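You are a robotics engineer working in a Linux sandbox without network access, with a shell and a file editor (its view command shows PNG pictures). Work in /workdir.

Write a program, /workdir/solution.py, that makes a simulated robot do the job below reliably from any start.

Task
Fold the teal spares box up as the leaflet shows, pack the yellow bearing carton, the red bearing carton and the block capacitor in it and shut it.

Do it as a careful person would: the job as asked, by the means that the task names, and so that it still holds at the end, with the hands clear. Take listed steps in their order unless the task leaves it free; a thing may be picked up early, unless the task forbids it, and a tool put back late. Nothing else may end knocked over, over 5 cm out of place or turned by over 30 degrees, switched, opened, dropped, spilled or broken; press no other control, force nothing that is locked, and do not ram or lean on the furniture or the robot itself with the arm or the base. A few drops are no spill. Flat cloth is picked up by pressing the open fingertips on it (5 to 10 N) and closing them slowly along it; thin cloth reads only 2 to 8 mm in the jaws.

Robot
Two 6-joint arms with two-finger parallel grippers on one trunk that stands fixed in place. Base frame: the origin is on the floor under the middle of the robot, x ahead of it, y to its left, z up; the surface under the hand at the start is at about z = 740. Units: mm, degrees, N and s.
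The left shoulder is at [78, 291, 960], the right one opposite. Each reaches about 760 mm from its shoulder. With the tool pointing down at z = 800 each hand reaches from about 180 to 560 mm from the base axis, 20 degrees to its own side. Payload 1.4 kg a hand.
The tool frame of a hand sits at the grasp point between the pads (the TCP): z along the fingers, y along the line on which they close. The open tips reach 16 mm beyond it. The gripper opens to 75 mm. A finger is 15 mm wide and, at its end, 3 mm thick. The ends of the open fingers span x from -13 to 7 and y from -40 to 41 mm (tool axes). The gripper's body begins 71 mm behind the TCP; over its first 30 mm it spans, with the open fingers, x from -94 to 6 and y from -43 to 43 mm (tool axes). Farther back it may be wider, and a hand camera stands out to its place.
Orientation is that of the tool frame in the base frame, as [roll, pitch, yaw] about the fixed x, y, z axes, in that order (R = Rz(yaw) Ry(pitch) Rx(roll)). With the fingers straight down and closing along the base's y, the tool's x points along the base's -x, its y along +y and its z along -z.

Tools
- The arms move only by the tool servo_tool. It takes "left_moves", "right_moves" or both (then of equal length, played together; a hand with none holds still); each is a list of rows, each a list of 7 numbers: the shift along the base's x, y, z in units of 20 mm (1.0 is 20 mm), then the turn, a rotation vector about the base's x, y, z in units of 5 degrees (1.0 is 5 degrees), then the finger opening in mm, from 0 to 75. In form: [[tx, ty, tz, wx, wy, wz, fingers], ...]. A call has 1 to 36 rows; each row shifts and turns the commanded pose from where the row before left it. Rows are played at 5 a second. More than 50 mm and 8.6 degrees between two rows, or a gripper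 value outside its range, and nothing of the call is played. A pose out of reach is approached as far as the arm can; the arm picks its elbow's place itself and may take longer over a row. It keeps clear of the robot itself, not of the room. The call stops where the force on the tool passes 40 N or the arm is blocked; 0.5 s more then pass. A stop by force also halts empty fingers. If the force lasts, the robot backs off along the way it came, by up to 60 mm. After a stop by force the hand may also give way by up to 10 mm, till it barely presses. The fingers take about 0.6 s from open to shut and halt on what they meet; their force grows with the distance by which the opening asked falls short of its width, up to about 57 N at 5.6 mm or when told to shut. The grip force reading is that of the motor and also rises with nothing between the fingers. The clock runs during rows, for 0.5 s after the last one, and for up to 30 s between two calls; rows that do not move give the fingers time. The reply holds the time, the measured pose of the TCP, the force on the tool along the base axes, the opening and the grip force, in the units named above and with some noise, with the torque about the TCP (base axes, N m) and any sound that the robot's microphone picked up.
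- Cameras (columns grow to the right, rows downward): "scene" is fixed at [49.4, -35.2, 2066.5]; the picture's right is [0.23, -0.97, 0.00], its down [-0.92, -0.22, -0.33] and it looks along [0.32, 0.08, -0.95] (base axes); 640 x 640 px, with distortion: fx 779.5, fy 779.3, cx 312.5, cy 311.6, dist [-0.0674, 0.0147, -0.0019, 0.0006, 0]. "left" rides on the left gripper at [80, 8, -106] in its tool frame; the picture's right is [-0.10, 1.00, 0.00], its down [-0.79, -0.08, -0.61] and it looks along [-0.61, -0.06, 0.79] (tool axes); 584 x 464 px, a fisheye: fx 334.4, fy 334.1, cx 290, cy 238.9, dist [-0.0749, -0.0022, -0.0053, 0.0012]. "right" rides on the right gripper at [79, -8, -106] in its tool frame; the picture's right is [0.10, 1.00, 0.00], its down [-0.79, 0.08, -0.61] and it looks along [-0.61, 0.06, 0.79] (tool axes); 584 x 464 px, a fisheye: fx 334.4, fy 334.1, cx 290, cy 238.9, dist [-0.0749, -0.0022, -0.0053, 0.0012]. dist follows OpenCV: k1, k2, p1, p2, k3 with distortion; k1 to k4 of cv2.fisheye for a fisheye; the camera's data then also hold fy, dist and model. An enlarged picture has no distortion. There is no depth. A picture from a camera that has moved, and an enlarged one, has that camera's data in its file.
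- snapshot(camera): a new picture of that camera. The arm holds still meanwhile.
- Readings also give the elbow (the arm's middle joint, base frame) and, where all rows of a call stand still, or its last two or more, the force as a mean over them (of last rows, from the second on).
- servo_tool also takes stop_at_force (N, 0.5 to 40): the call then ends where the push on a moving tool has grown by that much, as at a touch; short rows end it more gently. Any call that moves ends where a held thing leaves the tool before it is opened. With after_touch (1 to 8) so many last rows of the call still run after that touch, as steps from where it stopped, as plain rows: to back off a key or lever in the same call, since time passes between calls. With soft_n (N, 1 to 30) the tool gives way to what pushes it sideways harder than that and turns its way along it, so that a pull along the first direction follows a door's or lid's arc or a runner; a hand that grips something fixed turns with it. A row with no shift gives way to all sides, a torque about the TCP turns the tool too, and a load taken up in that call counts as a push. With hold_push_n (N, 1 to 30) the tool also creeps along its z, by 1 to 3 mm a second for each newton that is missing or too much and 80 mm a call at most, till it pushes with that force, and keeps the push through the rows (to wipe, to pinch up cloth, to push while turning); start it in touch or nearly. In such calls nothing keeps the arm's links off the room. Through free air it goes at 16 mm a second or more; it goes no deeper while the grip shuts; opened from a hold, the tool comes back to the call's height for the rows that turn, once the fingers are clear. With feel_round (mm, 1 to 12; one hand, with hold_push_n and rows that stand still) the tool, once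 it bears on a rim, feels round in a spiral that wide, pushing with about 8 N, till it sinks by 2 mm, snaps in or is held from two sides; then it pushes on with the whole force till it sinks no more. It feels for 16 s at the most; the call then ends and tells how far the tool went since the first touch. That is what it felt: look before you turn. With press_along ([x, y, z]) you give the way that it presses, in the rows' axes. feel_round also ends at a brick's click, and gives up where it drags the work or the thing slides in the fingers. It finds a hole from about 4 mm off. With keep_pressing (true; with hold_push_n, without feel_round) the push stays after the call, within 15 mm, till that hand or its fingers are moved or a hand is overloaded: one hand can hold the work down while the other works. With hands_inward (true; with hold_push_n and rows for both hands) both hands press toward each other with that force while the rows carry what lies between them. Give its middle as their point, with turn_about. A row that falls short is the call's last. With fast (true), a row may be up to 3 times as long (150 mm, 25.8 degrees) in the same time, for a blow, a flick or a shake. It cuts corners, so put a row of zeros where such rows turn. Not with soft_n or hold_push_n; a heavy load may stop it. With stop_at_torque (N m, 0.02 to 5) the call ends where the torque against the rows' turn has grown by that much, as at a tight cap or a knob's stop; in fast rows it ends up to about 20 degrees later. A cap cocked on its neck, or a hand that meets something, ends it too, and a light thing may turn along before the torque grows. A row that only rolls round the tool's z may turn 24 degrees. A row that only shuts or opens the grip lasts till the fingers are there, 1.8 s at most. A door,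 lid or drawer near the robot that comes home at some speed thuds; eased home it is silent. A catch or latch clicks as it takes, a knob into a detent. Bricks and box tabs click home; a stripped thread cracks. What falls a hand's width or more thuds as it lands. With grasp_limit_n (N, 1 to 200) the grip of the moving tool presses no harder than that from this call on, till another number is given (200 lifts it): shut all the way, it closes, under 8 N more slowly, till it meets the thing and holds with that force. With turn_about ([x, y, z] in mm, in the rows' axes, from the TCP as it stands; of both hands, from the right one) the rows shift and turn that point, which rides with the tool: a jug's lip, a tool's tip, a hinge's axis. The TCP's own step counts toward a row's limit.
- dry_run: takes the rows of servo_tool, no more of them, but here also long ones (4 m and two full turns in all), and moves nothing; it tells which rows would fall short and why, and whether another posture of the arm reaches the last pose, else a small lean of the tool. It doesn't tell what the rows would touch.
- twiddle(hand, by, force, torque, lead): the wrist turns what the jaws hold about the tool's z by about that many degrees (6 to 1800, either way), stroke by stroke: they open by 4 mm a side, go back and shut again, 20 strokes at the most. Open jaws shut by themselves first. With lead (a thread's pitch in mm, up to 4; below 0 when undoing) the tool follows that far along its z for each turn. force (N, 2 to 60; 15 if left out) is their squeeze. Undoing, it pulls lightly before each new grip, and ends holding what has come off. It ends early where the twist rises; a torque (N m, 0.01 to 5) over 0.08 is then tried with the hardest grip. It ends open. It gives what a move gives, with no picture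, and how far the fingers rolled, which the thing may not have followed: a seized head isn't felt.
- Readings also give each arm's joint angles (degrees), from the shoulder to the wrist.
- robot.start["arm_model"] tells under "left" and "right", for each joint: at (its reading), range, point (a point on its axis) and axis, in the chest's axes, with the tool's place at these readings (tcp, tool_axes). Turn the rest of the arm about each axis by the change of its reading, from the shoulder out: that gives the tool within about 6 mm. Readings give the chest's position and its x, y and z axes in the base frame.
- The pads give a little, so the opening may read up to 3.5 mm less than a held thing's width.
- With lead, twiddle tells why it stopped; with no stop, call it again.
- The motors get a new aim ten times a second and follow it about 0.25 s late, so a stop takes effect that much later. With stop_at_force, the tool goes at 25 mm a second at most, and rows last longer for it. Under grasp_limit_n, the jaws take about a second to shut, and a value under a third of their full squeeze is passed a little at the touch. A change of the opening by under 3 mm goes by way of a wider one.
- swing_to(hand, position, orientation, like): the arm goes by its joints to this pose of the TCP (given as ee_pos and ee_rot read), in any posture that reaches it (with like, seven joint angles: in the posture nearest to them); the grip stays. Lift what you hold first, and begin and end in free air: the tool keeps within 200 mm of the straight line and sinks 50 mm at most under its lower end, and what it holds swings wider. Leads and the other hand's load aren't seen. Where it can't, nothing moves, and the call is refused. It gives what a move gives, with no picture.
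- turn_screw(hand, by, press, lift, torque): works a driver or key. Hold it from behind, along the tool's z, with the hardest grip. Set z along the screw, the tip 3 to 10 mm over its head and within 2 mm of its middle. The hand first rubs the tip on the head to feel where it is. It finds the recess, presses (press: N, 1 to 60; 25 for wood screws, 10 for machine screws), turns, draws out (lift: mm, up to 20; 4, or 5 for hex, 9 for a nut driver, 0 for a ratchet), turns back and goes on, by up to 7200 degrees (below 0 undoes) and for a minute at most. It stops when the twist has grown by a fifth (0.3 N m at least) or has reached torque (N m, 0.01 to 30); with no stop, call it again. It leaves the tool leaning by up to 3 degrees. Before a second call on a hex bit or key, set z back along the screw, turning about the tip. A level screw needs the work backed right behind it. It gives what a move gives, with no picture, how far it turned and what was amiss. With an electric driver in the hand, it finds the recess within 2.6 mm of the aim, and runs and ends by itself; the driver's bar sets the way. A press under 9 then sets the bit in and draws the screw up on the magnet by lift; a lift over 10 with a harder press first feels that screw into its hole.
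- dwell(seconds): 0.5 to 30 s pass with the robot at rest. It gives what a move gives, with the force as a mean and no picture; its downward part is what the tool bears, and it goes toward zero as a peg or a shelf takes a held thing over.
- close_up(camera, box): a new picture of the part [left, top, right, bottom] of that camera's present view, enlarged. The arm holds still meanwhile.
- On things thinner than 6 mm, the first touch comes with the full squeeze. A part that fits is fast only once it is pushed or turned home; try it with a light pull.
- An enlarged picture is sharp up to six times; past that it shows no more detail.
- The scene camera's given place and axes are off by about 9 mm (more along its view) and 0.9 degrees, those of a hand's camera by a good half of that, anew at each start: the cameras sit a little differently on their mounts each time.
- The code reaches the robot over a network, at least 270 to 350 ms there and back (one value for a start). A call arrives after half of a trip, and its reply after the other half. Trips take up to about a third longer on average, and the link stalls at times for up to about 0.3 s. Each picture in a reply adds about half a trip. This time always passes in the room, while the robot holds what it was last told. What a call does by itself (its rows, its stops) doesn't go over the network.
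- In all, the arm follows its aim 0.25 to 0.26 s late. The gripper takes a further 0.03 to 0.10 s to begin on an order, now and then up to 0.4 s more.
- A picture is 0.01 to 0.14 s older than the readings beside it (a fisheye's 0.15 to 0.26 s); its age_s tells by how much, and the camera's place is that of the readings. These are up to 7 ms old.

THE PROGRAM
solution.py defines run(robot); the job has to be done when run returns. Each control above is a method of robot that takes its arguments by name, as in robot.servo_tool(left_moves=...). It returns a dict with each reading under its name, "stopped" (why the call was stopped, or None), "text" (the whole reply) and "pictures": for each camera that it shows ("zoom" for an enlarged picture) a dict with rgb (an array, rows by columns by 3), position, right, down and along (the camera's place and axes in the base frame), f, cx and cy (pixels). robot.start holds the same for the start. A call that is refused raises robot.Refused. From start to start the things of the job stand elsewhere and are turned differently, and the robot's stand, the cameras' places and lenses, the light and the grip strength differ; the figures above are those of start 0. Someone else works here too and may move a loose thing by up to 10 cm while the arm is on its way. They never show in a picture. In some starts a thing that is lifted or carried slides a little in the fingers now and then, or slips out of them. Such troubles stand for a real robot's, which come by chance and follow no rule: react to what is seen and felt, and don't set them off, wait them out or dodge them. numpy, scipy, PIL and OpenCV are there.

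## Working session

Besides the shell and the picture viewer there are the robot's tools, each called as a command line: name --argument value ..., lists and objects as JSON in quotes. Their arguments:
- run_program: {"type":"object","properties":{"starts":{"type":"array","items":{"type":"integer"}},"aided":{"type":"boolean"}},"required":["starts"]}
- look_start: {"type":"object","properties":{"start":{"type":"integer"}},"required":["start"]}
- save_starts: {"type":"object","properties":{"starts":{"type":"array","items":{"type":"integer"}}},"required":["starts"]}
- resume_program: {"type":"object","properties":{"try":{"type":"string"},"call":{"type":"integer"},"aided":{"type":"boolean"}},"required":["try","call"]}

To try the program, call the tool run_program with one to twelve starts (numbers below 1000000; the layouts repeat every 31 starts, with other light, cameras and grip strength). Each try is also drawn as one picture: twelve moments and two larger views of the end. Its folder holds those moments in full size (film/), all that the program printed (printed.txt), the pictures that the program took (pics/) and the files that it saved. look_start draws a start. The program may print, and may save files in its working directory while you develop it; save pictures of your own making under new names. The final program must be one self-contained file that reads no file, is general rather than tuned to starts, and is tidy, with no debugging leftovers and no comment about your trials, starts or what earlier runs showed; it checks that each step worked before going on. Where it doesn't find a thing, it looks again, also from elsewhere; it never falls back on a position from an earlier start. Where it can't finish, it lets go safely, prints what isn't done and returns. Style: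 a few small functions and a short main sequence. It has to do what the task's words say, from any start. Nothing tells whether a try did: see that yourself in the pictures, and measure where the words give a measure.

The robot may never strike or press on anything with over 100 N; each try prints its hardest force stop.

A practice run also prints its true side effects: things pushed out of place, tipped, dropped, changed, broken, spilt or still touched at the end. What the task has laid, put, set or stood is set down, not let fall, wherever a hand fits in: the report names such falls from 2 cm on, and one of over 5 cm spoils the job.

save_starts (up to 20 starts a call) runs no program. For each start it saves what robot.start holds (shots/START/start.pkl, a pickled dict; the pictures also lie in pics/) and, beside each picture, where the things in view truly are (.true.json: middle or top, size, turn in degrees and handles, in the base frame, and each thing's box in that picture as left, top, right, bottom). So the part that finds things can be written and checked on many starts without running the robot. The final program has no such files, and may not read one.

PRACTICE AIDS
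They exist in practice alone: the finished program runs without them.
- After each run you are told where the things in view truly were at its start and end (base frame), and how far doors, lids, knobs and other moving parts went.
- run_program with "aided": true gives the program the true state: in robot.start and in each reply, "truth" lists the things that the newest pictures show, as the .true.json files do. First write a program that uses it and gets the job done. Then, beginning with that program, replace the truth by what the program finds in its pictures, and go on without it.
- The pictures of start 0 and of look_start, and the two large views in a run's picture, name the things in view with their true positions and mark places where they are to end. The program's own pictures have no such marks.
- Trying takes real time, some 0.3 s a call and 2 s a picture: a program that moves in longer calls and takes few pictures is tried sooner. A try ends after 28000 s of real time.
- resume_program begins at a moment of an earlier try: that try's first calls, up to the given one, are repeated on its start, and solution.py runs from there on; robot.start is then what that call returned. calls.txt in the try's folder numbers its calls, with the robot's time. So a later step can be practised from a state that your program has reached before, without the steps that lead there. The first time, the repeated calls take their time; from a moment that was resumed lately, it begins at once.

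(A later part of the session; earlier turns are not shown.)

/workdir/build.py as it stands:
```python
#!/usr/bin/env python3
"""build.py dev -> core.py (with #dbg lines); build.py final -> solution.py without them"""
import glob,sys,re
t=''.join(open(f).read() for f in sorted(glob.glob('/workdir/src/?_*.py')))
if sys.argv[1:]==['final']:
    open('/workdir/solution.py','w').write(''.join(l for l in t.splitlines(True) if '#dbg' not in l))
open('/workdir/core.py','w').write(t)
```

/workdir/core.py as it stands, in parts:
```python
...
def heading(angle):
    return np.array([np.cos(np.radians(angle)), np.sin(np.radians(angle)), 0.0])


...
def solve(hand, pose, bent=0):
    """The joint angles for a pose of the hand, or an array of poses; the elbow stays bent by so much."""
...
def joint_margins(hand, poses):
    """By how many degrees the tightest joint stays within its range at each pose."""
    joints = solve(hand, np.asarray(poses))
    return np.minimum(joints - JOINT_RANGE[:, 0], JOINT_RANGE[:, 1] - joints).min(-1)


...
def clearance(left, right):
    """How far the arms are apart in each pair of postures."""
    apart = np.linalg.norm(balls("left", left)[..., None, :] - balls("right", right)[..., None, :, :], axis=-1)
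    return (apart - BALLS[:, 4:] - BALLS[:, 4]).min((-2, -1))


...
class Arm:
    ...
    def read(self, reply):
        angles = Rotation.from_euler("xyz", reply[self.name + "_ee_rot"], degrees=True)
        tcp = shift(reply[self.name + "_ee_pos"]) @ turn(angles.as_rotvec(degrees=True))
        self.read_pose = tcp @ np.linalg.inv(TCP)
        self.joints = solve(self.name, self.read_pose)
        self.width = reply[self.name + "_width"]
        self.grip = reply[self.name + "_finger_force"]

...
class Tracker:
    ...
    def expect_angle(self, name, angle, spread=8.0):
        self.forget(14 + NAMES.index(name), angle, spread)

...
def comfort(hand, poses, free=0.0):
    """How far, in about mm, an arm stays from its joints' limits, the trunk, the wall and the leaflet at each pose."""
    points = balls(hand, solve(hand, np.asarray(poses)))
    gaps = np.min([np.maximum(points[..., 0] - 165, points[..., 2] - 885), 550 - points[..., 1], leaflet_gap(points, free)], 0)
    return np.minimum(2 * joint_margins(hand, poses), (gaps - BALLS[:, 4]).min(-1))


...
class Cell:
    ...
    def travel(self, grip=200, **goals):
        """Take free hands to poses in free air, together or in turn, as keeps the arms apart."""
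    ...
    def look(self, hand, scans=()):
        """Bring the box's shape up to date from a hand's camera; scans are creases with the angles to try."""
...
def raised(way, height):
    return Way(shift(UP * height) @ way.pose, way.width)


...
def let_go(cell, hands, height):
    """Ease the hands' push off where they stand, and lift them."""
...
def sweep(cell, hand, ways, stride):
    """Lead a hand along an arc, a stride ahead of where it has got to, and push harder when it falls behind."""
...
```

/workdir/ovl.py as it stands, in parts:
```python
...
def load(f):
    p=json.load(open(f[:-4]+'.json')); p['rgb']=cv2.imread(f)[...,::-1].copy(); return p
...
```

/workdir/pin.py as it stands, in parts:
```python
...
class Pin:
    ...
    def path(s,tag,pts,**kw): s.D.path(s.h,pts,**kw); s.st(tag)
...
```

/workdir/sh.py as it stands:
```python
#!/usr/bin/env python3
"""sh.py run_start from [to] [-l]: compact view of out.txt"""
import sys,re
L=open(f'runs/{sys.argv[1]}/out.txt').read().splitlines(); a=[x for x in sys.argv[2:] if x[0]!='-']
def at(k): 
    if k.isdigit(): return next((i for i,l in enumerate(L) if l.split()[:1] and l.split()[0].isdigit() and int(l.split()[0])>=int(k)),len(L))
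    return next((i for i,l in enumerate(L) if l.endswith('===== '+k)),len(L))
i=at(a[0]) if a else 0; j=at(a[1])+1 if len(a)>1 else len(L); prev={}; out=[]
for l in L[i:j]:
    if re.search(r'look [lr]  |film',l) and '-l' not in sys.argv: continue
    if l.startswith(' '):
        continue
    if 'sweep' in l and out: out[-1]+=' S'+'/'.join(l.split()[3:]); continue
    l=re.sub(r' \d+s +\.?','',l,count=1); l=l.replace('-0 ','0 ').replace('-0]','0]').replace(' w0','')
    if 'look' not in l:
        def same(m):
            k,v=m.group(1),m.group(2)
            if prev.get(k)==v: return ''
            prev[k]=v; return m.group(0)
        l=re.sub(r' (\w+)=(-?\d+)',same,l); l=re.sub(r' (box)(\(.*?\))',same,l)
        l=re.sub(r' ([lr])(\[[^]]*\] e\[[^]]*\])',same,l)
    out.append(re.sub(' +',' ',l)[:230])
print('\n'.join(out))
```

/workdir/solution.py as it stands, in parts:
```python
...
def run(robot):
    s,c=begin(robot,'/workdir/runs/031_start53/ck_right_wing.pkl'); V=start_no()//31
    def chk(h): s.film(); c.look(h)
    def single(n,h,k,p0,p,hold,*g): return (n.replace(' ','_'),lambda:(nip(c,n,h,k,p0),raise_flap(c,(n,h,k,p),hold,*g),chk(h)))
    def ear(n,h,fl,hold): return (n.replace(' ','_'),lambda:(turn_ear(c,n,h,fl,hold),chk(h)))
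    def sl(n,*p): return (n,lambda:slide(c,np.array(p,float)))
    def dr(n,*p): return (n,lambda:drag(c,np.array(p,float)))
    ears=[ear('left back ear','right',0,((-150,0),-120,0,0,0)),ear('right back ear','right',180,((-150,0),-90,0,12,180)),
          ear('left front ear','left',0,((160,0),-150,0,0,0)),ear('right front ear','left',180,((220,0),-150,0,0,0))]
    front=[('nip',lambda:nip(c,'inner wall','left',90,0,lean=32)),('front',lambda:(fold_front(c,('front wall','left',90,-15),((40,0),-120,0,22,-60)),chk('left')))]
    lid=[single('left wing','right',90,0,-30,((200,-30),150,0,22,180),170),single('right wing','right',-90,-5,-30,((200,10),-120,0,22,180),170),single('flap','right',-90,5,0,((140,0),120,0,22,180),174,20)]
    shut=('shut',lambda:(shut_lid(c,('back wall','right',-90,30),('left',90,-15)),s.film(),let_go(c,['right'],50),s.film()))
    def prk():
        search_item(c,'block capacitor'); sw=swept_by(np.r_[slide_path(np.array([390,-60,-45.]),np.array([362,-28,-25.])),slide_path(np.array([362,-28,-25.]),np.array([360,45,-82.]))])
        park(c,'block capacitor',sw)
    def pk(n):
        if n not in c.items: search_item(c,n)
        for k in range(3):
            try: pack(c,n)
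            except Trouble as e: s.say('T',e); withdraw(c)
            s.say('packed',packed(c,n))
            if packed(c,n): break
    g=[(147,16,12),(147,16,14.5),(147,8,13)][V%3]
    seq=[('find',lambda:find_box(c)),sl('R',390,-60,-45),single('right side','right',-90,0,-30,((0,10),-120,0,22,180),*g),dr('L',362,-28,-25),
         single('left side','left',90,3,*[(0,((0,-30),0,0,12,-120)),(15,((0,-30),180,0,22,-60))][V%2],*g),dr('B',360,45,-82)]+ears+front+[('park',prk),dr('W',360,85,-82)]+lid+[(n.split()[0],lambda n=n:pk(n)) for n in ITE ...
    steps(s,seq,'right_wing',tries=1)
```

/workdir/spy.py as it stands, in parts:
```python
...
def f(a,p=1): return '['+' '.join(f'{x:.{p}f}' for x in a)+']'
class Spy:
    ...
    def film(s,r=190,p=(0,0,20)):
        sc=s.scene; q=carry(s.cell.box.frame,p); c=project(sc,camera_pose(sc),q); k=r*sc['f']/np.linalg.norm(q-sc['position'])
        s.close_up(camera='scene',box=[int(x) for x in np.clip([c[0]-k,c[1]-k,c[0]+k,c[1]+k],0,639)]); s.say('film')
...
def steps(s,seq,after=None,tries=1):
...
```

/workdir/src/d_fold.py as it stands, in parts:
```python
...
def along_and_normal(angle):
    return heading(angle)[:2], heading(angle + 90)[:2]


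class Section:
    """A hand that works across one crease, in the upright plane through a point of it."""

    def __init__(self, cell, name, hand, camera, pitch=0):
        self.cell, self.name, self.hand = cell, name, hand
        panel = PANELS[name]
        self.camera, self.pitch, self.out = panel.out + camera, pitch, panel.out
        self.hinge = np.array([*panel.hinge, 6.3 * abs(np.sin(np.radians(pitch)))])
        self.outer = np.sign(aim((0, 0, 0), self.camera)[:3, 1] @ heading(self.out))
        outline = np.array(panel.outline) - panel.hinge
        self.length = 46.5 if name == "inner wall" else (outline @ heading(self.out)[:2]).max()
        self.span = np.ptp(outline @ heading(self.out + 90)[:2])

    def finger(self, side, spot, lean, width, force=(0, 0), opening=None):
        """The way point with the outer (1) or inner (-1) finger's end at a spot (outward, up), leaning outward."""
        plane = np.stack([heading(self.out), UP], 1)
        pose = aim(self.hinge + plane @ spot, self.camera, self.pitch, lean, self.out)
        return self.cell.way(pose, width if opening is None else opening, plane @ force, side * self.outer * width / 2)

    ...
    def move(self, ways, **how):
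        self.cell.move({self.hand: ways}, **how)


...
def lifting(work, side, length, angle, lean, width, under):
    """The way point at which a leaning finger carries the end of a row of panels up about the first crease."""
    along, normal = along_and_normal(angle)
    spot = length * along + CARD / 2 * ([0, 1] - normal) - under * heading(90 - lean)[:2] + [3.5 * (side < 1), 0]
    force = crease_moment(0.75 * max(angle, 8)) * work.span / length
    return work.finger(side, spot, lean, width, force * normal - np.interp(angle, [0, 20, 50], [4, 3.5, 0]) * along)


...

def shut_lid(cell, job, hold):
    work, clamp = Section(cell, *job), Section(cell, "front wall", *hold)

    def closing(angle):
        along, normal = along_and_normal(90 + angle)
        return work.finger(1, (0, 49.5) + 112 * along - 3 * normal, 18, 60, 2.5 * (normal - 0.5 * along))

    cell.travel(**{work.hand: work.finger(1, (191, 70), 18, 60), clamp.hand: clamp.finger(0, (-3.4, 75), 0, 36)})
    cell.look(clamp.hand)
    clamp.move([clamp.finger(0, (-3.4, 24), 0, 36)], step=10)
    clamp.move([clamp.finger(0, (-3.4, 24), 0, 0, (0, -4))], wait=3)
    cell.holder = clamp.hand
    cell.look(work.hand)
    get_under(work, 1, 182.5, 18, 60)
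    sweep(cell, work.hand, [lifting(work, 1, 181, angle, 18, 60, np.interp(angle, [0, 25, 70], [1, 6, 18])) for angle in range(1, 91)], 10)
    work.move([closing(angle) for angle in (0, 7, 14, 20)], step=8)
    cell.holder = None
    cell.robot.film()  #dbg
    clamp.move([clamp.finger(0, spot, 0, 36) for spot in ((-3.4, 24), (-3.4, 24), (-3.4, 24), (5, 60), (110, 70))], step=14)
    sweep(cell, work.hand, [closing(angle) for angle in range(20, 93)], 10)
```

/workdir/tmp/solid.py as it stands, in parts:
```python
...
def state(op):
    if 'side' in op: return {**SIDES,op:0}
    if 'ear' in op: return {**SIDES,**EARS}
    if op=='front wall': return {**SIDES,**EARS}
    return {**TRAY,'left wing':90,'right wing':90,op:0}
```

View /workdir/runs/033_start53/film.png

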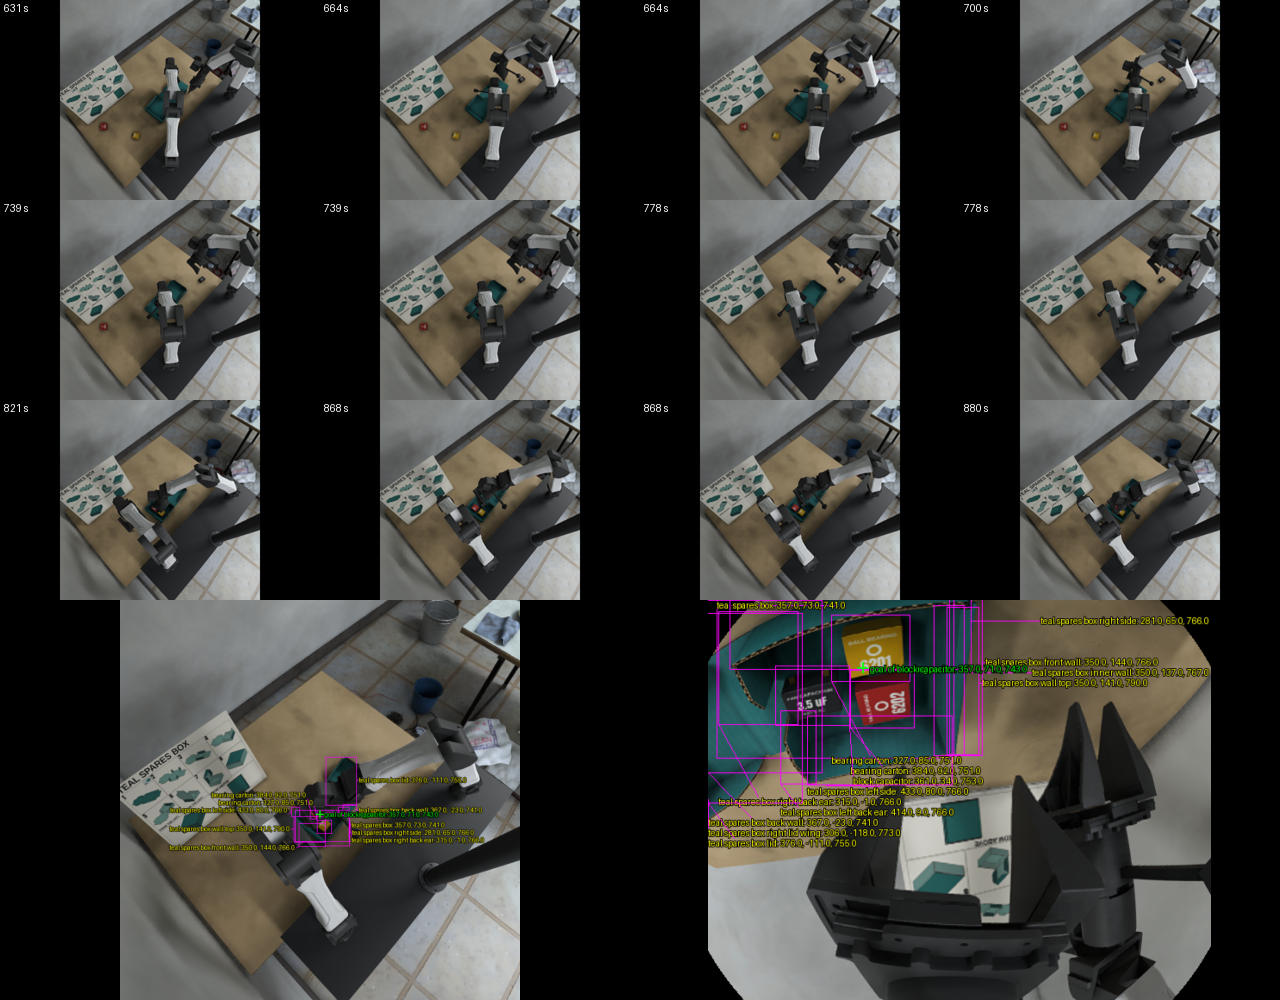

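```bash
cd /workdir; python3 - <<'E'
s=open('src/d_fold.py').read()
i=s.index('def shut_lid(')
s=s[:i]+'''def clamp_front(cell, work, start, hold):
    """Bring one hand to the start of its work, and clamp the front wall with the other."""
    clamp = Section(cell, "front wall", *hold)
    cell.travel(**{work.hand: start, clamp.hand: clamp.finger(0, (-3.4, 75), 0, 36)})
    cell.look(clamp.hand)
    clamp.move([clamp.finger(0, (-3.4, 22), 0, 36)], step=10)
    clamp.move([clamp.finger(0, (-3.4, 22), 0, 0, (0, -4))], wait=3)
    cell.holder = clamp.hand
    cell.look(work.hand)
    return clamp


def raise_lid(work, goal=72):
    """Clamp the flap and swing the lid and the back wall up by it."""
    def clamping(angle, width, rise=0.0, pull=0.0):
        along, normal = along_and_normal(angle)
        lean = -8 - 0.45 * angle
        return work.finger(0, 178 * along + 14 * normal + rise * heading(90 - lean)[:2], lean, width, pull * (normal + 0.7 * along))

    work.move([clamping(0, 40, 45), clamping(0, 40)], step=10)
    work.move([clamping(0, 0)], wait=3, grip=40)
    for first in range(0, goal, 18):
        work.move([clamping(angle, 0, 0, 1.8) for angle in range(first + 3, first + 19, 3)], step=10, grip=40)
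    work.move([clamping(goal, 0, 0, 1.8)], wait=15, grip=40)
    work.move([clamping(angle, 0) for angle in np.linspace(goal, 38, 8)], step=12, grip=40)
    work.move([clamping(38, 40), clamping(38, 40), clamping(38, 40, 45)], step=12)
    work.cell.box.expect_angle("back wall", 35, 6)
    work.cell.box.expect_angle("lid", 2, 4)


def shut_lid(cell, job, hold):
    work = Section(cell, *job)

    def closing(angle, force=2.0):
        along, normal = along_and_normal(90 + angle)
        return work.finger(1, (0, 49.5) + 112 * along - 3 * normal, 18, 60, force * (normal - 0.2 * along))

    def under(angle):
        return lifting(work, 1, 181, angle, np.interp(angle, [30, 80], [30, 18]), 60, 20)

    clamp = clamp_front(cell, work, work.finger(0, (172, 70), -8, 40), hold)
    raise_lid(work)
    cell.robot.film()  #dbg
    work.move([work.finger(1, (175, 175), 10, 60), work.finger(1, (195, 130), 30, 60)], step=20)
    work.move([work.finger(1, (170, 60), 30, 60)], step=14)
    sweep(cell, work.hand, [under(angle) for angle in range(28, 91)], 10)
    cell.robot.film()  #dbg
    for angles in ((0, 5, 10, 15), (20, 25, 30, 35)):
        work.move([closing(angle) for angle in angles], step=8)
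    cell.holder = None
    cell.robot.film()  #dbg
    clamp.move([clamp.finger(0, spot, 0, 36) for spot in ((-3.4, 22), (-3.4, 22), (-3.4, 22), (5, 60), (110, 70))], step=14)
    for angle in range(40, 91, 5):
        work.move([closing(angle)], step=6)
        if angle in (55, 70): cell.robot.film()  #dbg
    work.move([closing(90, 5)], wait=3)
    work.move([closing(90, 10)], wait=10)
'''
open('src/d_fold.py','w').write(s)
s=open('solution.py').read()
s=s.replace("031_start53/ck_right_wing","033_start53/ck_block").replace("steps(s,seq,'right_wing'","steps(s,seq,'block'")
s=s.replace("""shut=('shut',lambda:(shut_lid(c,('back wall','right',-90,30),('left',90,-15)),s.film(),let_go(c,['right'],50),s.film()))""",
"""shut=('shut',lambda:(s.film(),shut_lid(c,('back wall','right',-90,20),('left',90,-15)),s.film(),let_go(c,['right'],20),s.film(),let_go(c,['right'],60),s.film()))""")
open('solution.py','w').write(s)
E
./build.py; cat > tmp/lid1.py <<'E'
import sys,pickle; sys.path.insert(0,'/workdir')
from spy import *
n,c,sc=pickle.load(open('runs/033_start53/ck_block.pkl','rb')); c.box.shape=c.box.state[12:]
print(n,c.box.shape)
for pitch in (0,10,20,30):
    w=Section(c,'back wall','right',-90,pitch); o=[]
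    for a in (0,36,72):
        al,no=along_and_normal(a); o.append(w.finger(0,178*al+14*no,-8-.45*a,0).pose)
    o+=[w.finger(1,(175,175),10,60).pose,w.finger(1,(195,130),30,60).pose,w.finger(1,(170,60),30,60).pose]
    o+=[lifting(w,1,181,a,np.interp(a,[30,80],[30,18]),60,20).pose for a in (30,60,90)]
    for a in (0,20,35,60,90):
        al,no=along_and_normal(90+a); o.append(w.finger(1,(0,49.5)+112*al-3*no,18,60).pose)
    cl=Section(c,'front wall','left',90,-15).finger(0,(-3.4,22),0,0).pose
    print(pitch,joint_margins('right',o),clearance(solve('left',cl),solve('right',np.array(o))))
E
python3 tmp/lid1.py
```

```text
356 [360.3  82.7 -83.   86.   90.4  90.    0.2   0.3 101.1  87.   90.   87.   94.1  86.9  90.   88.8  95.7]
0 [ 42.1   9.  -35.8  16.6  28.2  44.1  43.4  30.5  19.3  20.3  18.2  14.4   7.6   9.9] [171.2  79.4  -9.7 179.6 236.4 209.1 187.9 111.3  20.9  27.2  -7.7 -29.4 -23.4 -61.2]
10 [ 56.8  22.5 -31.4  29.7  43.   55.   56.2  44.7  33.8  34.6  33.3  33.5  29.2  30.9] [172.9  82.9 -23.  186.6 245.6 220.8 200.7 120.9  36.7  42.1  11.4  -9.8 -13.6 -39.2]
20 [ 48.3  36.  -15.3  42.5  50.4  42.4  43.8  58.   46.6  47.4  46.2  46.7  43.6  44.8] [177.6  96.  -14.8 194.6 254.8 229.7 206.3 131.7  51.2  58.4  20.9  -3.6  -0.4 -10.6]
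30 [36.9 49.5  3.8 51.8 38.5 30.8 32.4 47.7 58.6 59.4 58.2 56.6 53.6 52.2] [182.  116.6  -5.6 203.3 256.1 229.5 206.2 143.1  61.5  68.1  33.5  11.7   7.2  -2.7]
```

```bash
cd /workdir; cat > tmp/lid1.py <<'E'
import sys,pickle; sys.path.insert(0,'/workdir')
from spy import *
n,c,sc=pickle.load(open('runs/033_start53/ck_block.pkl','rb')); c.box.shape=c.box.state[12:]
for pitch in (20,30):
  for cam,cp in ((90,-15),(90,-25),(90,0),(-90,15),(-90,0)):
    w=Section(c,'back wall','right',-90,pitch); o=[]
    for a in (0,30,54):
        al,no=along_and_normal(a); o.append(w.finger(0,178*al+14*no,-8-.4*a,0).pose)
    o+=[lifting(w,1,181,a,np.interp(a,[30,80],[30,22]),60,20).pose for a in (30,60,90)]
    for a in (0,20,35,50,60,90):
        al,no=along_and_normal(90+a); o.append(w.finger(1,(0,49.5)+112*al-3*no,np.interp(a,[0,20],[22,28]),np.interp(a,[0,20],[60,0])).pose)
    cl=Section(c,'front wall','left',cam,cp).finger(0,(-3.4,22),0,0).pose
    print(pitch,cam,cp,comfort('left',[cl]),f(joint_margins('right',o),0),f(clearance(solve('left',cl),solve('right',np.array(o))),0))
E
python3 tmp/lid1.py
```

```text
20 90 -15 [60.6] [48 44 17 44 57 51 51 62 64 63 62 61] [178 118 47 206 137 60 67 62 38 19 12 4]
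20 90 -25 [34.3] [48 44 17 44 57 51 51 62 64 63 62 61] [183 137 65 209 152 75 82 80 55 38 33 18]
20 90 0 [85.6] [48 44 17 44 57 51 51 62 64 63 62 61] [170 109 30 193 134 45 53 50 22 0 -6 -8]
20 -90 15 [-60.4] [48 44 17 44 57 51 51 62 64 63 62 61] [164 99 19 186 127 40 48 46 20 2 -4 -22]
20 -90 0 [-48.] [48 44 17 44 57 51 51 62 64 63 62 61] [159 101 52 184 118 25 34 33 10 -2 -12 -13]
30 90 -15 [60.6] [37 54 32 32 46 63 62 56 59 60 59 57] [182 137 67 206 148 70 78 73 48 27 19 15]
30 90 -25 [34.3] [37 54 32 32 46 63 62 56 59 60 59 57] [183 155 78 209 155 84 93 84 61 43 32 21]
30 90 0 [85.6] [37 54 32 32 46 63 62 56 59 60 59 57] [175 117 44 202 139 52 59 56 28 4 -5 -6]
30 -90 15 [-60.4] [37 54 32 32 46 63 62 56 59 60 59 57] [172 102 25 192 129 42 49 46 18 -4 -10 -14]
30 -90 0 [-48.] [37 54 32 32 46 63 62 56 59 60 59 57] [158 103 40 185 117 25 34 32 13 2 -13 -12]
```

```bash
cd /workdir; python3 - <<'E'
s=open('src/d_fold.py').read()
s=s.replace("def raise_lid(work, goal=72):","def raise_lid(work, goal=54):").replace("lean = -8 - 0.45 * angle","lean = -8 - 0.4 * angle")
s=s.replace("np.linspace(goal, 38, 8)","np.linspace(goal, 26, 8)").replace("[clamping(38, 40), clamping(38, 40), clamping(38, 40, 45)]","[clamping(26, 40), clamping(26, 40), clamping(26, 40, 45)]").replace('"back wall", 35, 6','"back wall", 24, 6')
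s=s.replace("""- 3 * normal, 18, 60, force * (normal - 0.2 * along))""","""- 3 * normal, np.interp(angle, [0, 20], [22, 28]),
                           np.interp(angle, [0, 20], [60, 0]), force * (normal - 0.2 * along))""")
s=s.replace("np.interp(angle, [30, 80], [30, 18]), 60, 20)","np.interp(angle, [30, 80], [32, 22]), 60, 20)")
s=s.replace("""    work.move([work.finger(1, (175, 175), 10, 60), work.finger(1, (195, 130), 30, 60)], step=20)
    work.move([work.finger(1, (170, 60), 30, 60)], step=14)
    sweep(cell, work.hand, [under(angle) for angle in range(28, 91)], 10)""","""    work.move([work.finger(1, (175, 150), 10, 60), work.finger(1, (205, 110), 32, 60)], step=20)
    work.move([work.finger(1, (182, 35), 32, 60)], step=14)
    sweep(cell, work.hand, [under(angle) for angle in range(18, 91)], 10)""")
s=s.replace("((0, 5, 10, 15), (20, 25, 30, 35))","((0, 5, 10, 15), (20, 25, 30), (35, 40, 45))").replace("range(40, 91, 5)","range(50, 91, 5)")
s=s.replace("(5, 60), (110, 70))","(-2, 58), (110, 62))")
open('src/d_fold.py','w').write(s)
s=open('solution.py').read()
s=s.replace("('back wall','right',-90,20),('left',90,-15)","('back wall','right',-90,28),('left',90,-24)")
open('solution.py','w').write(s)
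E
./build.py
```

```text
(no output)
```

resume_program --try "033_start53" --call 356 --aided true

```text
start 53: the program ran to its end; ended at 910 s after 45 calls; force stops 0; side effects: spares box lid is still touched; spares box flap is still touched; picture: runs/034_start53/film.png
truly, at the start (base frame, mm): teal spares box middle [483.0, 2.0, 741.0], turned -157.0 degrees; bearing carton middle [335.0, 324.0, 748.0], turned 118.0 degrees; teal spares box inside top [484.0, 0.0, 743.0], turned -157.0 degrees; bearing carton middle [542.0, 443.0, 748.0], turned -41.0 degrees; block capacitor middle [280.0, -210.0, 750.0], turned 137.0 degrees; teal spares box right side middle [391.0, -38.0, 741.0], turned to -0.0 degrees (shut 90.0, open 0.0); teal spares box right back ear middle [428.0, -125.0, 741.0], turned to 0.0 degrees (shut 90.0, open 0.0); teal spares box right front ear middle [353.0, 52.0, 741.0], turned to -0.0 degrees (shut 90.0, open 0.0); teal spares box inner wall middle [425.0, 140.0, 741.0], turned to 0.0 degrees (shut 90.0, open 0.0); teal spares box right lid wing middle [474.0, -208.0, 741.0], turned to 0.0 degrees (shut 90.0, open 0.0); teal spares box wall top middle [435.0, 115.0, 741.0], turned to -0.0 degrees (shut 90.0, open 0.0); teal spares box back wall middle [521.0, -86.0, 741.0], turned to -0.0 degrees (shut 90.0, open 0.0); teal spares box front wall middle [446.0, 90.0, 741.0], turned to -0.0 degrees (shut 90.0, open 0.0); teal spares box lid middle [556.0, -170.0, 741.0], turned to 0.0 degrees (shut 90.0, open 0.0); teal spares box left front ear middle [538.0, 131.0, 741.0], turned to -0.0 degrees (shut 90.0, open 0.0); teal spares box left side middle [576.0, 41.0, 741.0], turned to -0.0 degrees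 (shut 90.0, open 0.0)
truly, at the end (base frame, mm): teal spares box middle [358.0, 304.0, 741.0], turned -173.0 degrees; bearing carton middle [328.0, 306.0, 751.0], turned 99.0 degrees; teal spares box inside top [358.0, 302.0, 743.0], turned -173.0 degrees; bearing carton middle [384.0, 317.0, 751.0], turned -171.0 degrees; block capacitor middle [362.0, 259.0, 753.0], turned 97.0 degrees; teal spares box lid flap middle [380.0, 119.0, 845.0], turned to 155.6 degrees (shut 90.0, open 0.0); teal spares box lid middle [377.0, 144.0, 802.0], turned to 38.0 degrees (shut 90.0, open 0.0); teal spares box right lid wing middle [306.0, 147.0, 816.0], turned to 96.4 degrees (shut 90.0, open 0.0); teal spares box right back ear middle [316.0, 231.0, 766.0], turned to 91.4 degrees (shut 90.0, open 0.0); teal spares box left lid wing middle [446.0, 164.0, 816.0], turned to 94.4 degrees (shut 90.0, open 0.0); teal spares box left back ear middle [415.0, 243.0, 766.0], turned to 91.6 degrees (shut 90.0, open 0.0); teal spares box back wall middle [369.0, 210.0, 746.0], turned to 11.9 degrees (shut 90.0, open 0.0); teal spares box right side middle [281.0, 295.0, 766.0], turned to 89.3 degrees (shut 90.0, open 0.0); teal spares box wall top middle [349.0, 372.0, 790.0], turned to 80.5 degrees (shut 90.0, open 0.0); teal spares box left side middle [434.0, 313.0, 766.0], turned to 88.8 degrees (shut 90.0, open 0.0); teal spares box inner wall middle [350.0, 368.0, 767.0], turned to 98.5 degrees (shut 90.0, open 0.0)
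truly, parts that move: teal spares box right side turns from 90 (shut) to 0 (open) degrees: -0 at the start, -0 to 89.4 on the way, 89.3 at the end; teal spares box right back ear turns from 90 (shut) to 0 (open) degrees: 0 at the start, 0 to 91.5 on the way, 91.4 at the end; teal spares box right front ear turns from 90 (shut) to 0 (open) degrees: -0 at the start, -0 to 90 on the way, 89.6 at the end; teal spares box inner wall turns from 90 (shut) to 0 (open) degrees: 0 at the start, 0 to 99.9 on the way, 98.5 at the end; teal spares box right lid wing turns from 90 (shut) to 0 (open) degrees: 0 at the start, 0 to 96.7 on the way, 96.4 at the end; teal spares box wall top turns from 90 (shut) to 0 (open) degrees: -0 at the start, -0 to 80.9 on the way, 80.5 at the end; teal spares box back wall turns from 90 (shut) to 0 (open) degrees: -0 at the start, -0.1 to 49.9 on the way, 11.9 at the end; teal spares box front wall turns from 90 (shut) to 0 (open) degrees: -0 at the start, -0 to 90.5 on the way, 89.5 at the end
```

```bash
cd /workdir; ./sh.py 034_start53 350 | cut -c1-200; ls runs/034_start53/pics
```

```text
358 r[244 -2 73] e[1 -2 0] w40 l[-65 0 76] e[3 0 -2] w36 box(355,75,0,-84,t0) wt=80 iw=99 lf=104 fw=90 rfe=90 rlw=97 ls=89 llw=95 rs=89 lbe=88 
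360 l[-66 0 26] e[2 0 1] w36 
361 l[-68 1 25] e[0 1 0] w9 F[0 0 -4] box(357,72,1,-83,t0) iw=100 wt=81 rlw=96 llw=94 
363 r[251 -2 16] e[2 -2 -1] w40 l[-69 1 25] e[0 1 0] w9 F[0 0 -4] lfe=90 
364 r[251 -3 14] e[2 -3 -3] w2 w9 F[0 0 -4] box(357,72,1,-84,t0) lf=98 
365 r[239 -3 72] e[2 -3 1] w2 F[1 0 2] l[-69 1 25] e[0 2 0] w9 F[0 0 -4] box(357,72,1,-83,t0) lf=85 lid=9 
366 r[211 -3 122] e[4 -3 3] w2 F[0 0 2] l[-68 1 25] e[1 2 0] w9 F[0 0 -4] box(358,72,1,-83,t0) lf=74 lid=11 
367 r[172 -3 160] e[7 -3 5] w2 F[-1 0 2] l[-68 1 25] e[1 2 1] w9 F[0 0 -4] lf=64 
368 w2 F[-1 0 2] l[-68 1 25] e[1 2 0] w9 F[0 0 -4] 
369 r[230 -4 93] e[5 -4 0] w2 l[-69 1 25] e[0 2 0] w9 F[0 0 -4] lf=84 lid=2 
370 r[212 -2 135] e[1 -2 -1] w40 w8 F[0 0 -4] box(358,72,1,-84,t0) 
372 r[252 -3 126] e[1 -3 -3] w60 w8 F[0 0 -4] 
373 r[230 -3 51] e[2 -3 -3] w60 w8 F[0 0 -4] 
374 r[193 -5 86] e[-3 -5 -1] w60 F[-3 0 0] l[-68 2 25] e[1 2 0] w8 F[2 0 -4]  S10/10/1.0
375 r[175 -5 112] e[-4 -5 0] w60 F[-2 0 0] l[-69 1 24] e[1 2 0] w8 F[1 0 -4] box(358,72,0,-84,t0) lid=5  S20/21/1.0
376 r[150 -4 137] e[-5 -4 0] w60 F[-2 0 1] l[-69 2 25] e[0 2 0] w8 F[1 0 -4] box(358,72,1,-84,t0) lid=8  S31/32/0.9
377 r[126 -2 158] e[-2 -2 3] w60 F[-1 0 1] w8 F[1 0 -4] lid=10  S42/43/0.8
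378 r[96 -1 168] e[-1 -1 0] w60 F[-1 0 0] w8 F[1 0 -4] lid=9  S53/53/0.8
379 r[65 -1 175] e[0 -1 0] w60 F[-1 0 0] w8 F[1 0 -4]  S63/63/0.8
380 r[37 -2 178] e[-1 -2 0] w60 F[-1 0 0] w8 F[1 0 -4] lf=85  S72/72/0.8
382 r[74 -2 169] e[35 -2 5] w36 F[-2 0 -1] l[-75 4 25] e[-6 5 0] w8 F[1 0 -4] box(359,80,0,-84,t0) lf=118 lid=-16 
383 r[62 2 153] e[44 2 2] w7 F[-2 0 -1] l[-80 6 25] e[-11 7 0] w8 F[1 0 -4] box(360,86,0,-84,t0) lf=172 lid=-7 
384 r[55 2 152] e[61 2 18] w7 F[-1 0 -2] l[-81 6 25] e[-12 7 0] w8 F[1 0 -4] lid=-5 
386 l[-183 2 64] e[-1 2 -1] w36 box(355,193,1,-83,t0) wt=80 iw=98 
387 r[-13 14 143] e[0 14 16] w6 F[-1 0 -2] box(356,211,0,-83,t0) lid=3 
388 r[-23 15 140] e[-5 15 21] w6 F[-1 0 -2] box(356,228,0,-83,t0) lid=6 
390 r[-31 16 137] e[-7 16 26] w6 F[-1 0 -2] box(355,242,0,-83,t0) lid=9 rbe=92 
391 r[-38 18 133] e[-9 18 31] w6 F[0 0 -2] box(355,255,0,-83,t0) lid=13 bw=50 
392 r[-43 19 125] e[-11 19 32] w6 F[0 0 -2] box(355,269,0,-83,t0) lid=25 lbe=92 bw=38 
394 r[-41 18 106] e[-5 18 22] w6 F[0 0 -2] box(355,273,0,-84,t0) lid=53 bw=10 
395 r[-41 18 98] e[-3 18 23] w6 F[0 0 -2] lid=64 
396 r[-47 19 96] e[-7 19 31] w6 F[0 0 -2] box(354,282,0,-84,t0) lid=62 
397 r[-54 23 94] e[-14 23 38] w6 F[0 0 -2] box(355,293,0,-83,t0) lid=60 
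398 r[-54 23 94] e[-14 23 39] w6 F[1 0 -5] box(355,294,0,-83,t0) 
399 r[-63 30 107] e[-22 30 51] w6 F[2 0 -10] box(358,305,2,-83,t1) lid=47 stopped in row 12 (right hand): the arm was blocked; the commanded pose is now the measured one 
399TROUBLE a move was stopped: stopped in row 12 (right hand): the arm was blocked; the commanded pose is now the measured one
401 l[-182 2 86] e[1 1 1] w52 r[-55 27 97] e[4 -1 -5] w23 box(358,304,0,-83,t0) lf=156 lid=38 rbe=91 bw=12 
401===== shut
413_right.json
413_right.png
414_zoom.json
414_zoom.png
416_left.json
416_left.png
419_right.json
419_right.png
428_zoom.json
428_zoom.png
439_zoom.json
439_zoom.png
443_zoom.json
443_zoom.png
447_zoom.json
447_zoom.png
451_zoom.json
451_zoom.png
458_zoom.json
458_zoom.png
```

View /workdir/runs/034_start53/film.png

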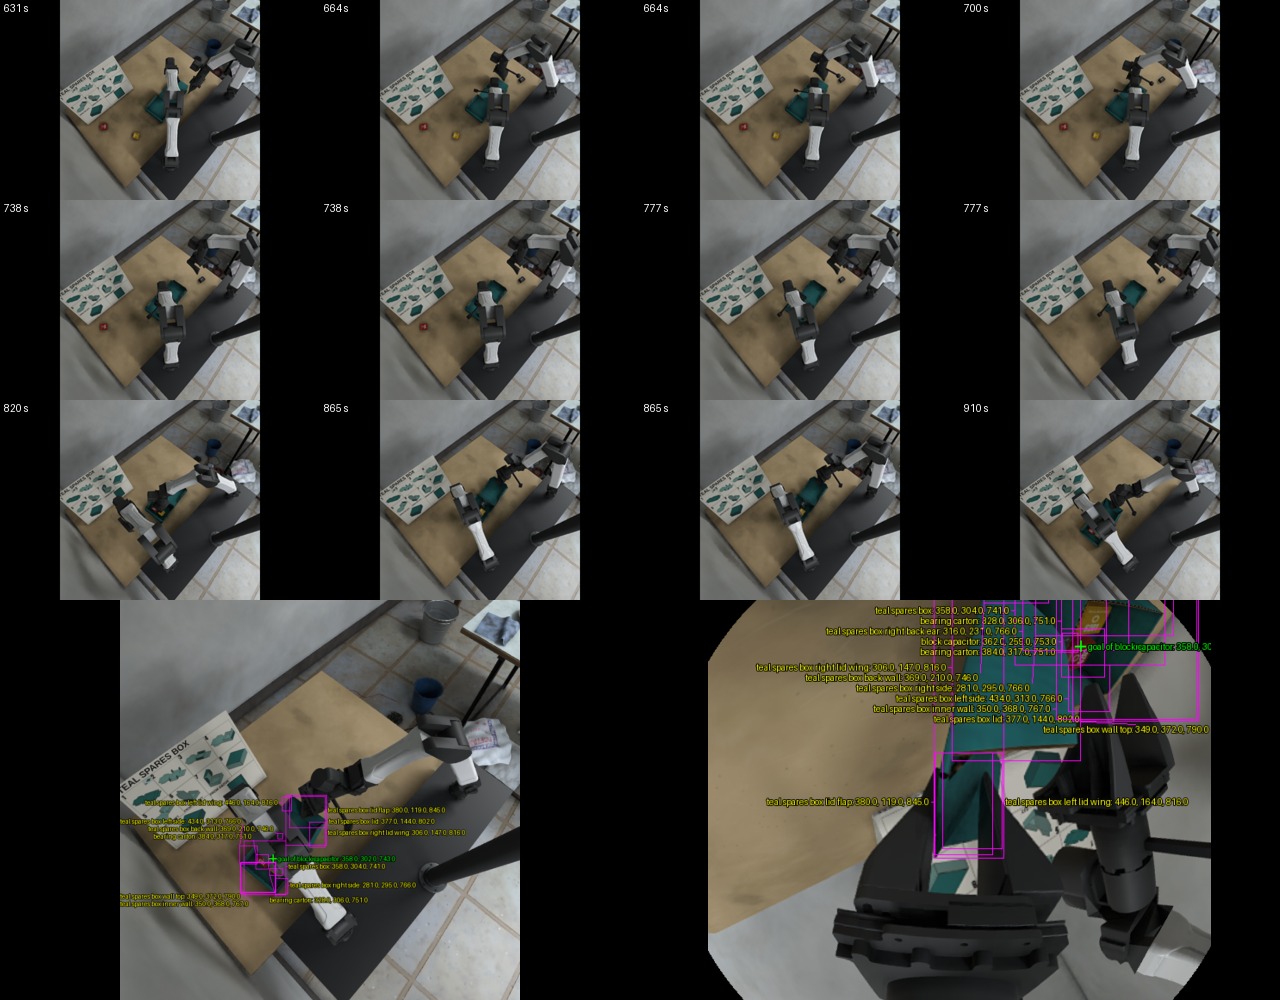

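```bash
cd /workdir
python3 - <<'E'
s=open('src/d_fold.py').read()
s=s.replace("def __init__(self, cell, name, hand, camera, pitch=0):","def __init__(self, cell, name, hand, camera, pitch=0, aside=0):")
s=s.replace("self.hinge = np.array([*panel.hinge, 6.3 * abs(np.sin(np.radians(pitch)))])","self.hinge = np.array([*panel.hinge, 6.3 * abs(np.sin(np.radians(pitch)))]) + aside * heading(self.camera)")
open('src/d_fold.py','w').write(s)
E
./build.py
cat > tmp/lid1.py <<'E'
import sys,pickle; sys.path.insert(0,'/workdir')
from spy import *
n,c,sc=pickle.load(open('runs/033_start53/ck_block.pkl','rb')); c.box.shape=c.box.state[12:]
for pitch,asd,cas,lean in ((28,0,0,22),(28,0,0,32),(28,20,-15,32),(28,30,-20,32),(20,30,-20,32),(34,30,-20,32),(28,30,-20,38)):
  for cam,cp in ((90,-24),(90,-15)):
    w=Section(c,'back wall','right',-90,pitch,asd); o=[]
    for a in (0,20,42):
        al,no=along_and_normal(a); o.append(w.finger(0,178*al+14*no,-8-.88*a,0).pose)
    o+=[lifting(w,1,181,a,lean,60,20).pose for a in (10,60,90)]
    for a in (0,20,35,50,60,90):
        al,no=along_and_normal(90+a); o.append(w.finger(1,(0,49.5)+112*al-3*no,lean,60).pose)
    cl=Section(c,'front wall','left',cam,cp,cas).finger(0,(-3.4,22),0,0).pose
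    print(pitch,asd,cas,lean,cp,comfort('left',[cl]),f(comfort('right',o),0),f(clearance(solve('left',cl),solve('right',np.array(o))),0))
E
python3 tmp/lid1.py
```

```text
28 0 0 22 -24 [37.] [71 67 49 64 64 89 87 81 68 49 39 37] [183 143 68 218 153 85 92 56 32 16 4 -4]
28 0 0 22 -15 [60.6] [71 67 49 64 64 89 87 81 68 49 39 37] [182 125 52 216 139 68 76 40 16 2 4 -7]
28 0 0 32 -24 [37.] [71 67 49 60 64 89 85 80 67 48 41 39] [183 143 68 238 156 86 98 60 36 25 15 -4]
28 0 0 32 -15 [60.6] [71 67 49 60 64 89 85 80 67 48 41 39] [182 125 52 237 150 90 95 64 38 19 14 -5]
28 20 -15 32 -24 [30.8] [51 47 39 50 64 89 85 80 67 48 32 19] [188 151 62 245 169 85 97 59 34 23 20 16]
28 20 -15 32 -15 [55.6] [51 47 39 50 64 89 85 80 67 48 32 19] [185 144 67 241 162 85 97 58 32 18 14 1]
28 30 -20 32 -24 [28.6] [42 37 29 43 64 89 85 80 67 48 32 9] [191 152 63 248 176 88 99 62 39 29 28 6]
28 30 -20 32 -15 [53.9] [42 37 29 43 64 89 85 80 67 48 32 9] [187 150 65 244 168 85 97 58 32 17 16 14]
20 30 -20 32 -24 [28.6] [53 48 25 57 79 104 100 95 82 63 47 22] [188 148 57 240 176 88 99 62 39 29 24 12]
20 30 -20 32 -15 [53.9] [53 48 25 57 79 104 100 95 82 63 47 22] [185 134 64 237 168 85 97 58 32 17 15 3]
34 30 -20 32 -24 [28.6] [35 31 24 33 52 77 73 67 55 35 20 1] [195 157 73 253 176 88 99 62 39 30 31 7]
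34 30 -20 32 -15 [53.9] [35 31 24 33 52 77 73 67 55 35 20 1] [191 153 70 249 168 85 96 58 31 17 17 21]
28 30 -20 38 -24 [28.6] [42 37 29 44 63 88 83 78 65 46 30 10] [191 152 63 252 177 89 102 65 41 30 34 17]
28 30 -20 38 -15 [53.9] [42 37 29 44 63 88 83 78 65 46 30 10] [187 150 65 249 170 86 99 61 34 18 20 19]
```

```bash
cd /workdir; python3 - <<'E'
s=open('src/d_fold.py').read()
s=s.replace("def __init__(self, cell, name, hand, camera, pitch=0, aside=0):","def __init__(self, cell, name, hand, camera, pitch=0):").replace(" + aside * heading(self.camera)","")
i=s.index('def raise_lid(')
s=s[:i]+'''def raise_lid(work):
    """Clamp the flap and swing the lid and the back wall up by it, till they stay raised."""
    def clamping(angle, width, rise=0.0, pull=0.0):
        along, normal = along_and_normal(angle)
        lean = -8 - 0.88 * angle
        return work.finger(0, 178 * along + 14 * normal + rise * heading(90 - lean)[:2], lean, width, pull * (normal + 0.7 * along))

    work.move([clamping(0, 40, 45), clamping(0, 40)], step=10)
    work.move([clamping(0, 0)], wait=3, grip=40)
    work.move([clamping(angle, 0, 0, 1.5) for angle in range(3, 43, 3)], step=10, wait=15, grip=40)
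    work.move([clamping(angle, 0) for angle in np.linspace(42, 18, 8)], step=12, grip=40)
    work.move([clamping(18, 40), clamping(18, 40), clamping(18, 40, 45)], step=12)
    work.cell.box.expect_angle("back wall", 15, 6)
    work.cell.box.expect_angle("lid", 2, 4)


def shut_lid(cell, job, hold):
    work = Section(cell, *job)

    def closing(angle, force=1.5):
        along, normal = along_and_normal(90 + angle)
        return work.finger(1, (0, 49.5) + 112 * along - 3 * normal, 30, 60, force * (normal - 0.2 * along))

    clamp = clamp_front(cell, work, work.finger(0, (172, 70), -8, 40), hold)
    raise_lid(work)
    cell.robot.film()  #dbg
    work.move([work.finger(1, (190, 110), 5, 60), work.finger(1, (205, 90), 30, 60)], step=20)
    work.move([work.finger(1, (188, 18), 30, 60)], step=14)
    sweep(cell, work.hand, [lifting(work, 1, 181, angle, 30, 60, 20) for angle in range(12, 91)], 10)
    for angles in ((0, 5, 10, 15), (20, 25, 30), (35, 40, 45)):
        work.move([closing(angle) for angle in angles], step=8)
    cell.holder = None
    cell.robot.film()  #dbg
    clamp.move([clamp.finger(0, (-3.4, 22), 0, 36)] * 3 + [clamp.finger(0, (0, 58), 10, 36), clamp.finger(0, (110, 62), 10, 36)], step=14)
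    for angle in range(50, 91, 5):
        work.move([closing(angle)], step=6)
        if angle in (60, 75): cell.robot.film()  #dbg
    work.move([closing(90, 5)], wait=3)
    work.move([closing(90, 10)], wait=10)
'''
open('src/d_fold.py','w').write(s)
s=open('solution.py').read()
s=s.replace("'right',-90,28)","'right',-90,24)")
open('solution.py','w').write(s)
E
./build.py
cat > tmp/lid1.py <<'E'
import sys,pickle; sys.path.insert(0,'/workdir')
from spy import *
n,c,sc=pickle.load(open('runs/033_start53/ck_block.pkl','rb')); c.box.shape=c.box.state[12:]
w=Section(c,'back wall','right',-90,24); al,no=along_and_normal(135); r=w.finger(1,(0,49.5)+112*al-3*no,30,60).pose
cl=Section(c,'front wall','left',90,-24)
o=[cl.finger(0,*a,0).pose for a in (((-3.4,22),0),((-2,40),5),((0,58),10),((50,60),10),((110,62),10))]
print(comfort('left',o),clearance(solve('left',np.array(o)),solve('right',r)))
E
python3 tmp/lid1.py
```

```text
[37.  37.5 37.  37.7 36.6] [ 26.7  38.3  34.2  64.3 116.7]
```

resume_program --try "033_start53" --call 356 --aided true

```text
start 53: the program ran to its end; ended at 906 s after 42 calls; force stops 0; side effects: spares box lid is still touched; picture: runs/035_start53/film.png
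truly, at the start (base frame, mm): teal spares box middle [483.0, 2.0, 741.0], turned -157.0 degrees; bearing carton middle [335.0, 324.0, 748.0], turned 118.0 degrees; teal spares box inside top [484.0, 0.0, 743.0], turned -157.0 degrees; bearing carton middle [542.0, 443.0, 748.0], turned -41.0 degrees; block capacitor middle [280.0, -210.0, 750.0], turned 137.0 degrees; teal spares box right side middle [391.0, -38.0, 741.0], turned to -0.0 degrees (shut 90.0, open 0.0); teal spares box right back ear middle [428.0, -125.0, 741.0], turned to 0.0 degrees (shut 90.0, open 0.0); teal spares box right front ear middle [353.0, 52.0, 741.0], turned to -0.0 degrees (shut 90.0, open 0.0); teal spares box inner wall middle [425.0, 140.0, 741.0], turned to 0.0 degrees (shut 90.0, open 0.0); teal spares box right lid wing middle [474.0, -208.0, 741.0], turned to 0.0 degrees (shut 90.0, open 0.0); teal spares box wall top middle [435.0, 115.0, 741.0], turned to -0.0 degrees (shut 90.0, open 0.0); teal spares box back wall middle [521.0, -86.0, 741.0], turned to -0.0 degrees (shut 90.0, open 0.0); teal spares box front wall middle [446.0, 90.0, 741.0], turned to -0.0 degrees (shut 90.0, open 0.0); teal spares box lid middle [556.0, -170.0, 741.0], turned to 0.0 degrees (shut 90.0, open 0.0); teal spares box left front ear middle [538.0, 131.0, 741.0], turned to -0.0 degrees (shut 90.0, open 0.0); teal spares box left side middle [576.0, 41.0, 741.0], turned to -0.0 degrees (shut 90.0, open 0.0)
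truly, at the end (base frame, mm): teal spares box middle [367.0, 96.0, 741.0], turned -173.0 degrees; bearing carton middle [336.0, 109.0, 751.0], turned 94.0 degrees; bearing carton middle [393.0, 115.0, 751.0], turned -174.0 degrees; block capacitor middle [370.0, 54.0, 753.0], turned 97.0 degrees; teal spares box wall top middle [359.0, 164.0, 790.0], turned to 80.8 degrees (shut 90.0, open 0.0); teal spares box lid flap middle [358.0, 172.0, 790.0], turned to 29.7 degrees (shut 90.0, open 0.0); teal spares box inner wall middle [359.0, 160.0, 767.0], turned to 98.3 degrees (shut 90.0, open 0.0); teal spares box lid middle [368.0, 89.0, 794.0], turned to 88.9 degrees (shut 90.0, open 0.0); teal spares box front wall middle [358.0, 167.0, 766.0], turned to 89.5 degrees (shut 90.0, open 0.0); teal spares box right front ear middle [312.0, 158.0, 766.0], turned to 89.6 degrees (shut 90.0, open 0.0); teal spares box right lid wing middle [298.0, 84.0, 776.0], turned to 96.2 degrees (shut 90.0, open 0.0); teal spares box left lid wing middle [438.0, 101.0, 776.0], turned to 94.0 degrees (shut 90.0, open 0.0); teal spares box left side middle [443.0, 105.0, 766.0], turned to 89.0 degrees (shut 90.0, open 0.0); teal spares box right side middle [291.0, 87.0, 766.0], turned to 89.3 degrees (shut 90.0, open 0.0); teal spares box back wall middle [376.0, 24.0, 766.0], turned to 87.1 degrees (shut 90.0, open 0.0); teal spares box left back ear middle [425.0, 34.0, 766.0], turned to 89.3 degrees (shut 90.0, open 0.0)
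truly, parts that move: teal spares box right side turns from 90 (shut) to 0 (open) degrees: -0 at the start, -0 to 89.4 on the way, 89.3 at the end; teal spares box right back ear turns from 90 (shut) to 0 (open) degrees: 0 at the start, 0 to 88.2 on the way, 88.2 at the end; teal spares box right front ear turns from 90 (shut) to 0 (open) degrees: -0 at the start, -0 to 89.8 on the way, 89.6 at the end; teal spares box inner wall turns from 90 (shut) to 0 (open) degrees: 0 at the start, 0 to 99.3 on the way, 98.3 at the end; teal spares box right lid wing turns from 90 (shut) to 0 (open) degrees: 0 at the start, 0 to 96.6 on the way, 96.2 at the end; teal spares box wall top turns from 90 (shut) to 0 (open) degrees: -0 at the start, -0 to 81.3 on the way, 80.8 at the end; teal spares box back wall turns from 90 (shut) to 0 (open) degrees: -0 at the start, -0 to 87.1 on the way, 87.1 at the end; teal spares box front wall turns from 90 (shut) to 0 (open) degrees: -0 at the start, -0 to 90.3 on the way, 89.5 at the end
```

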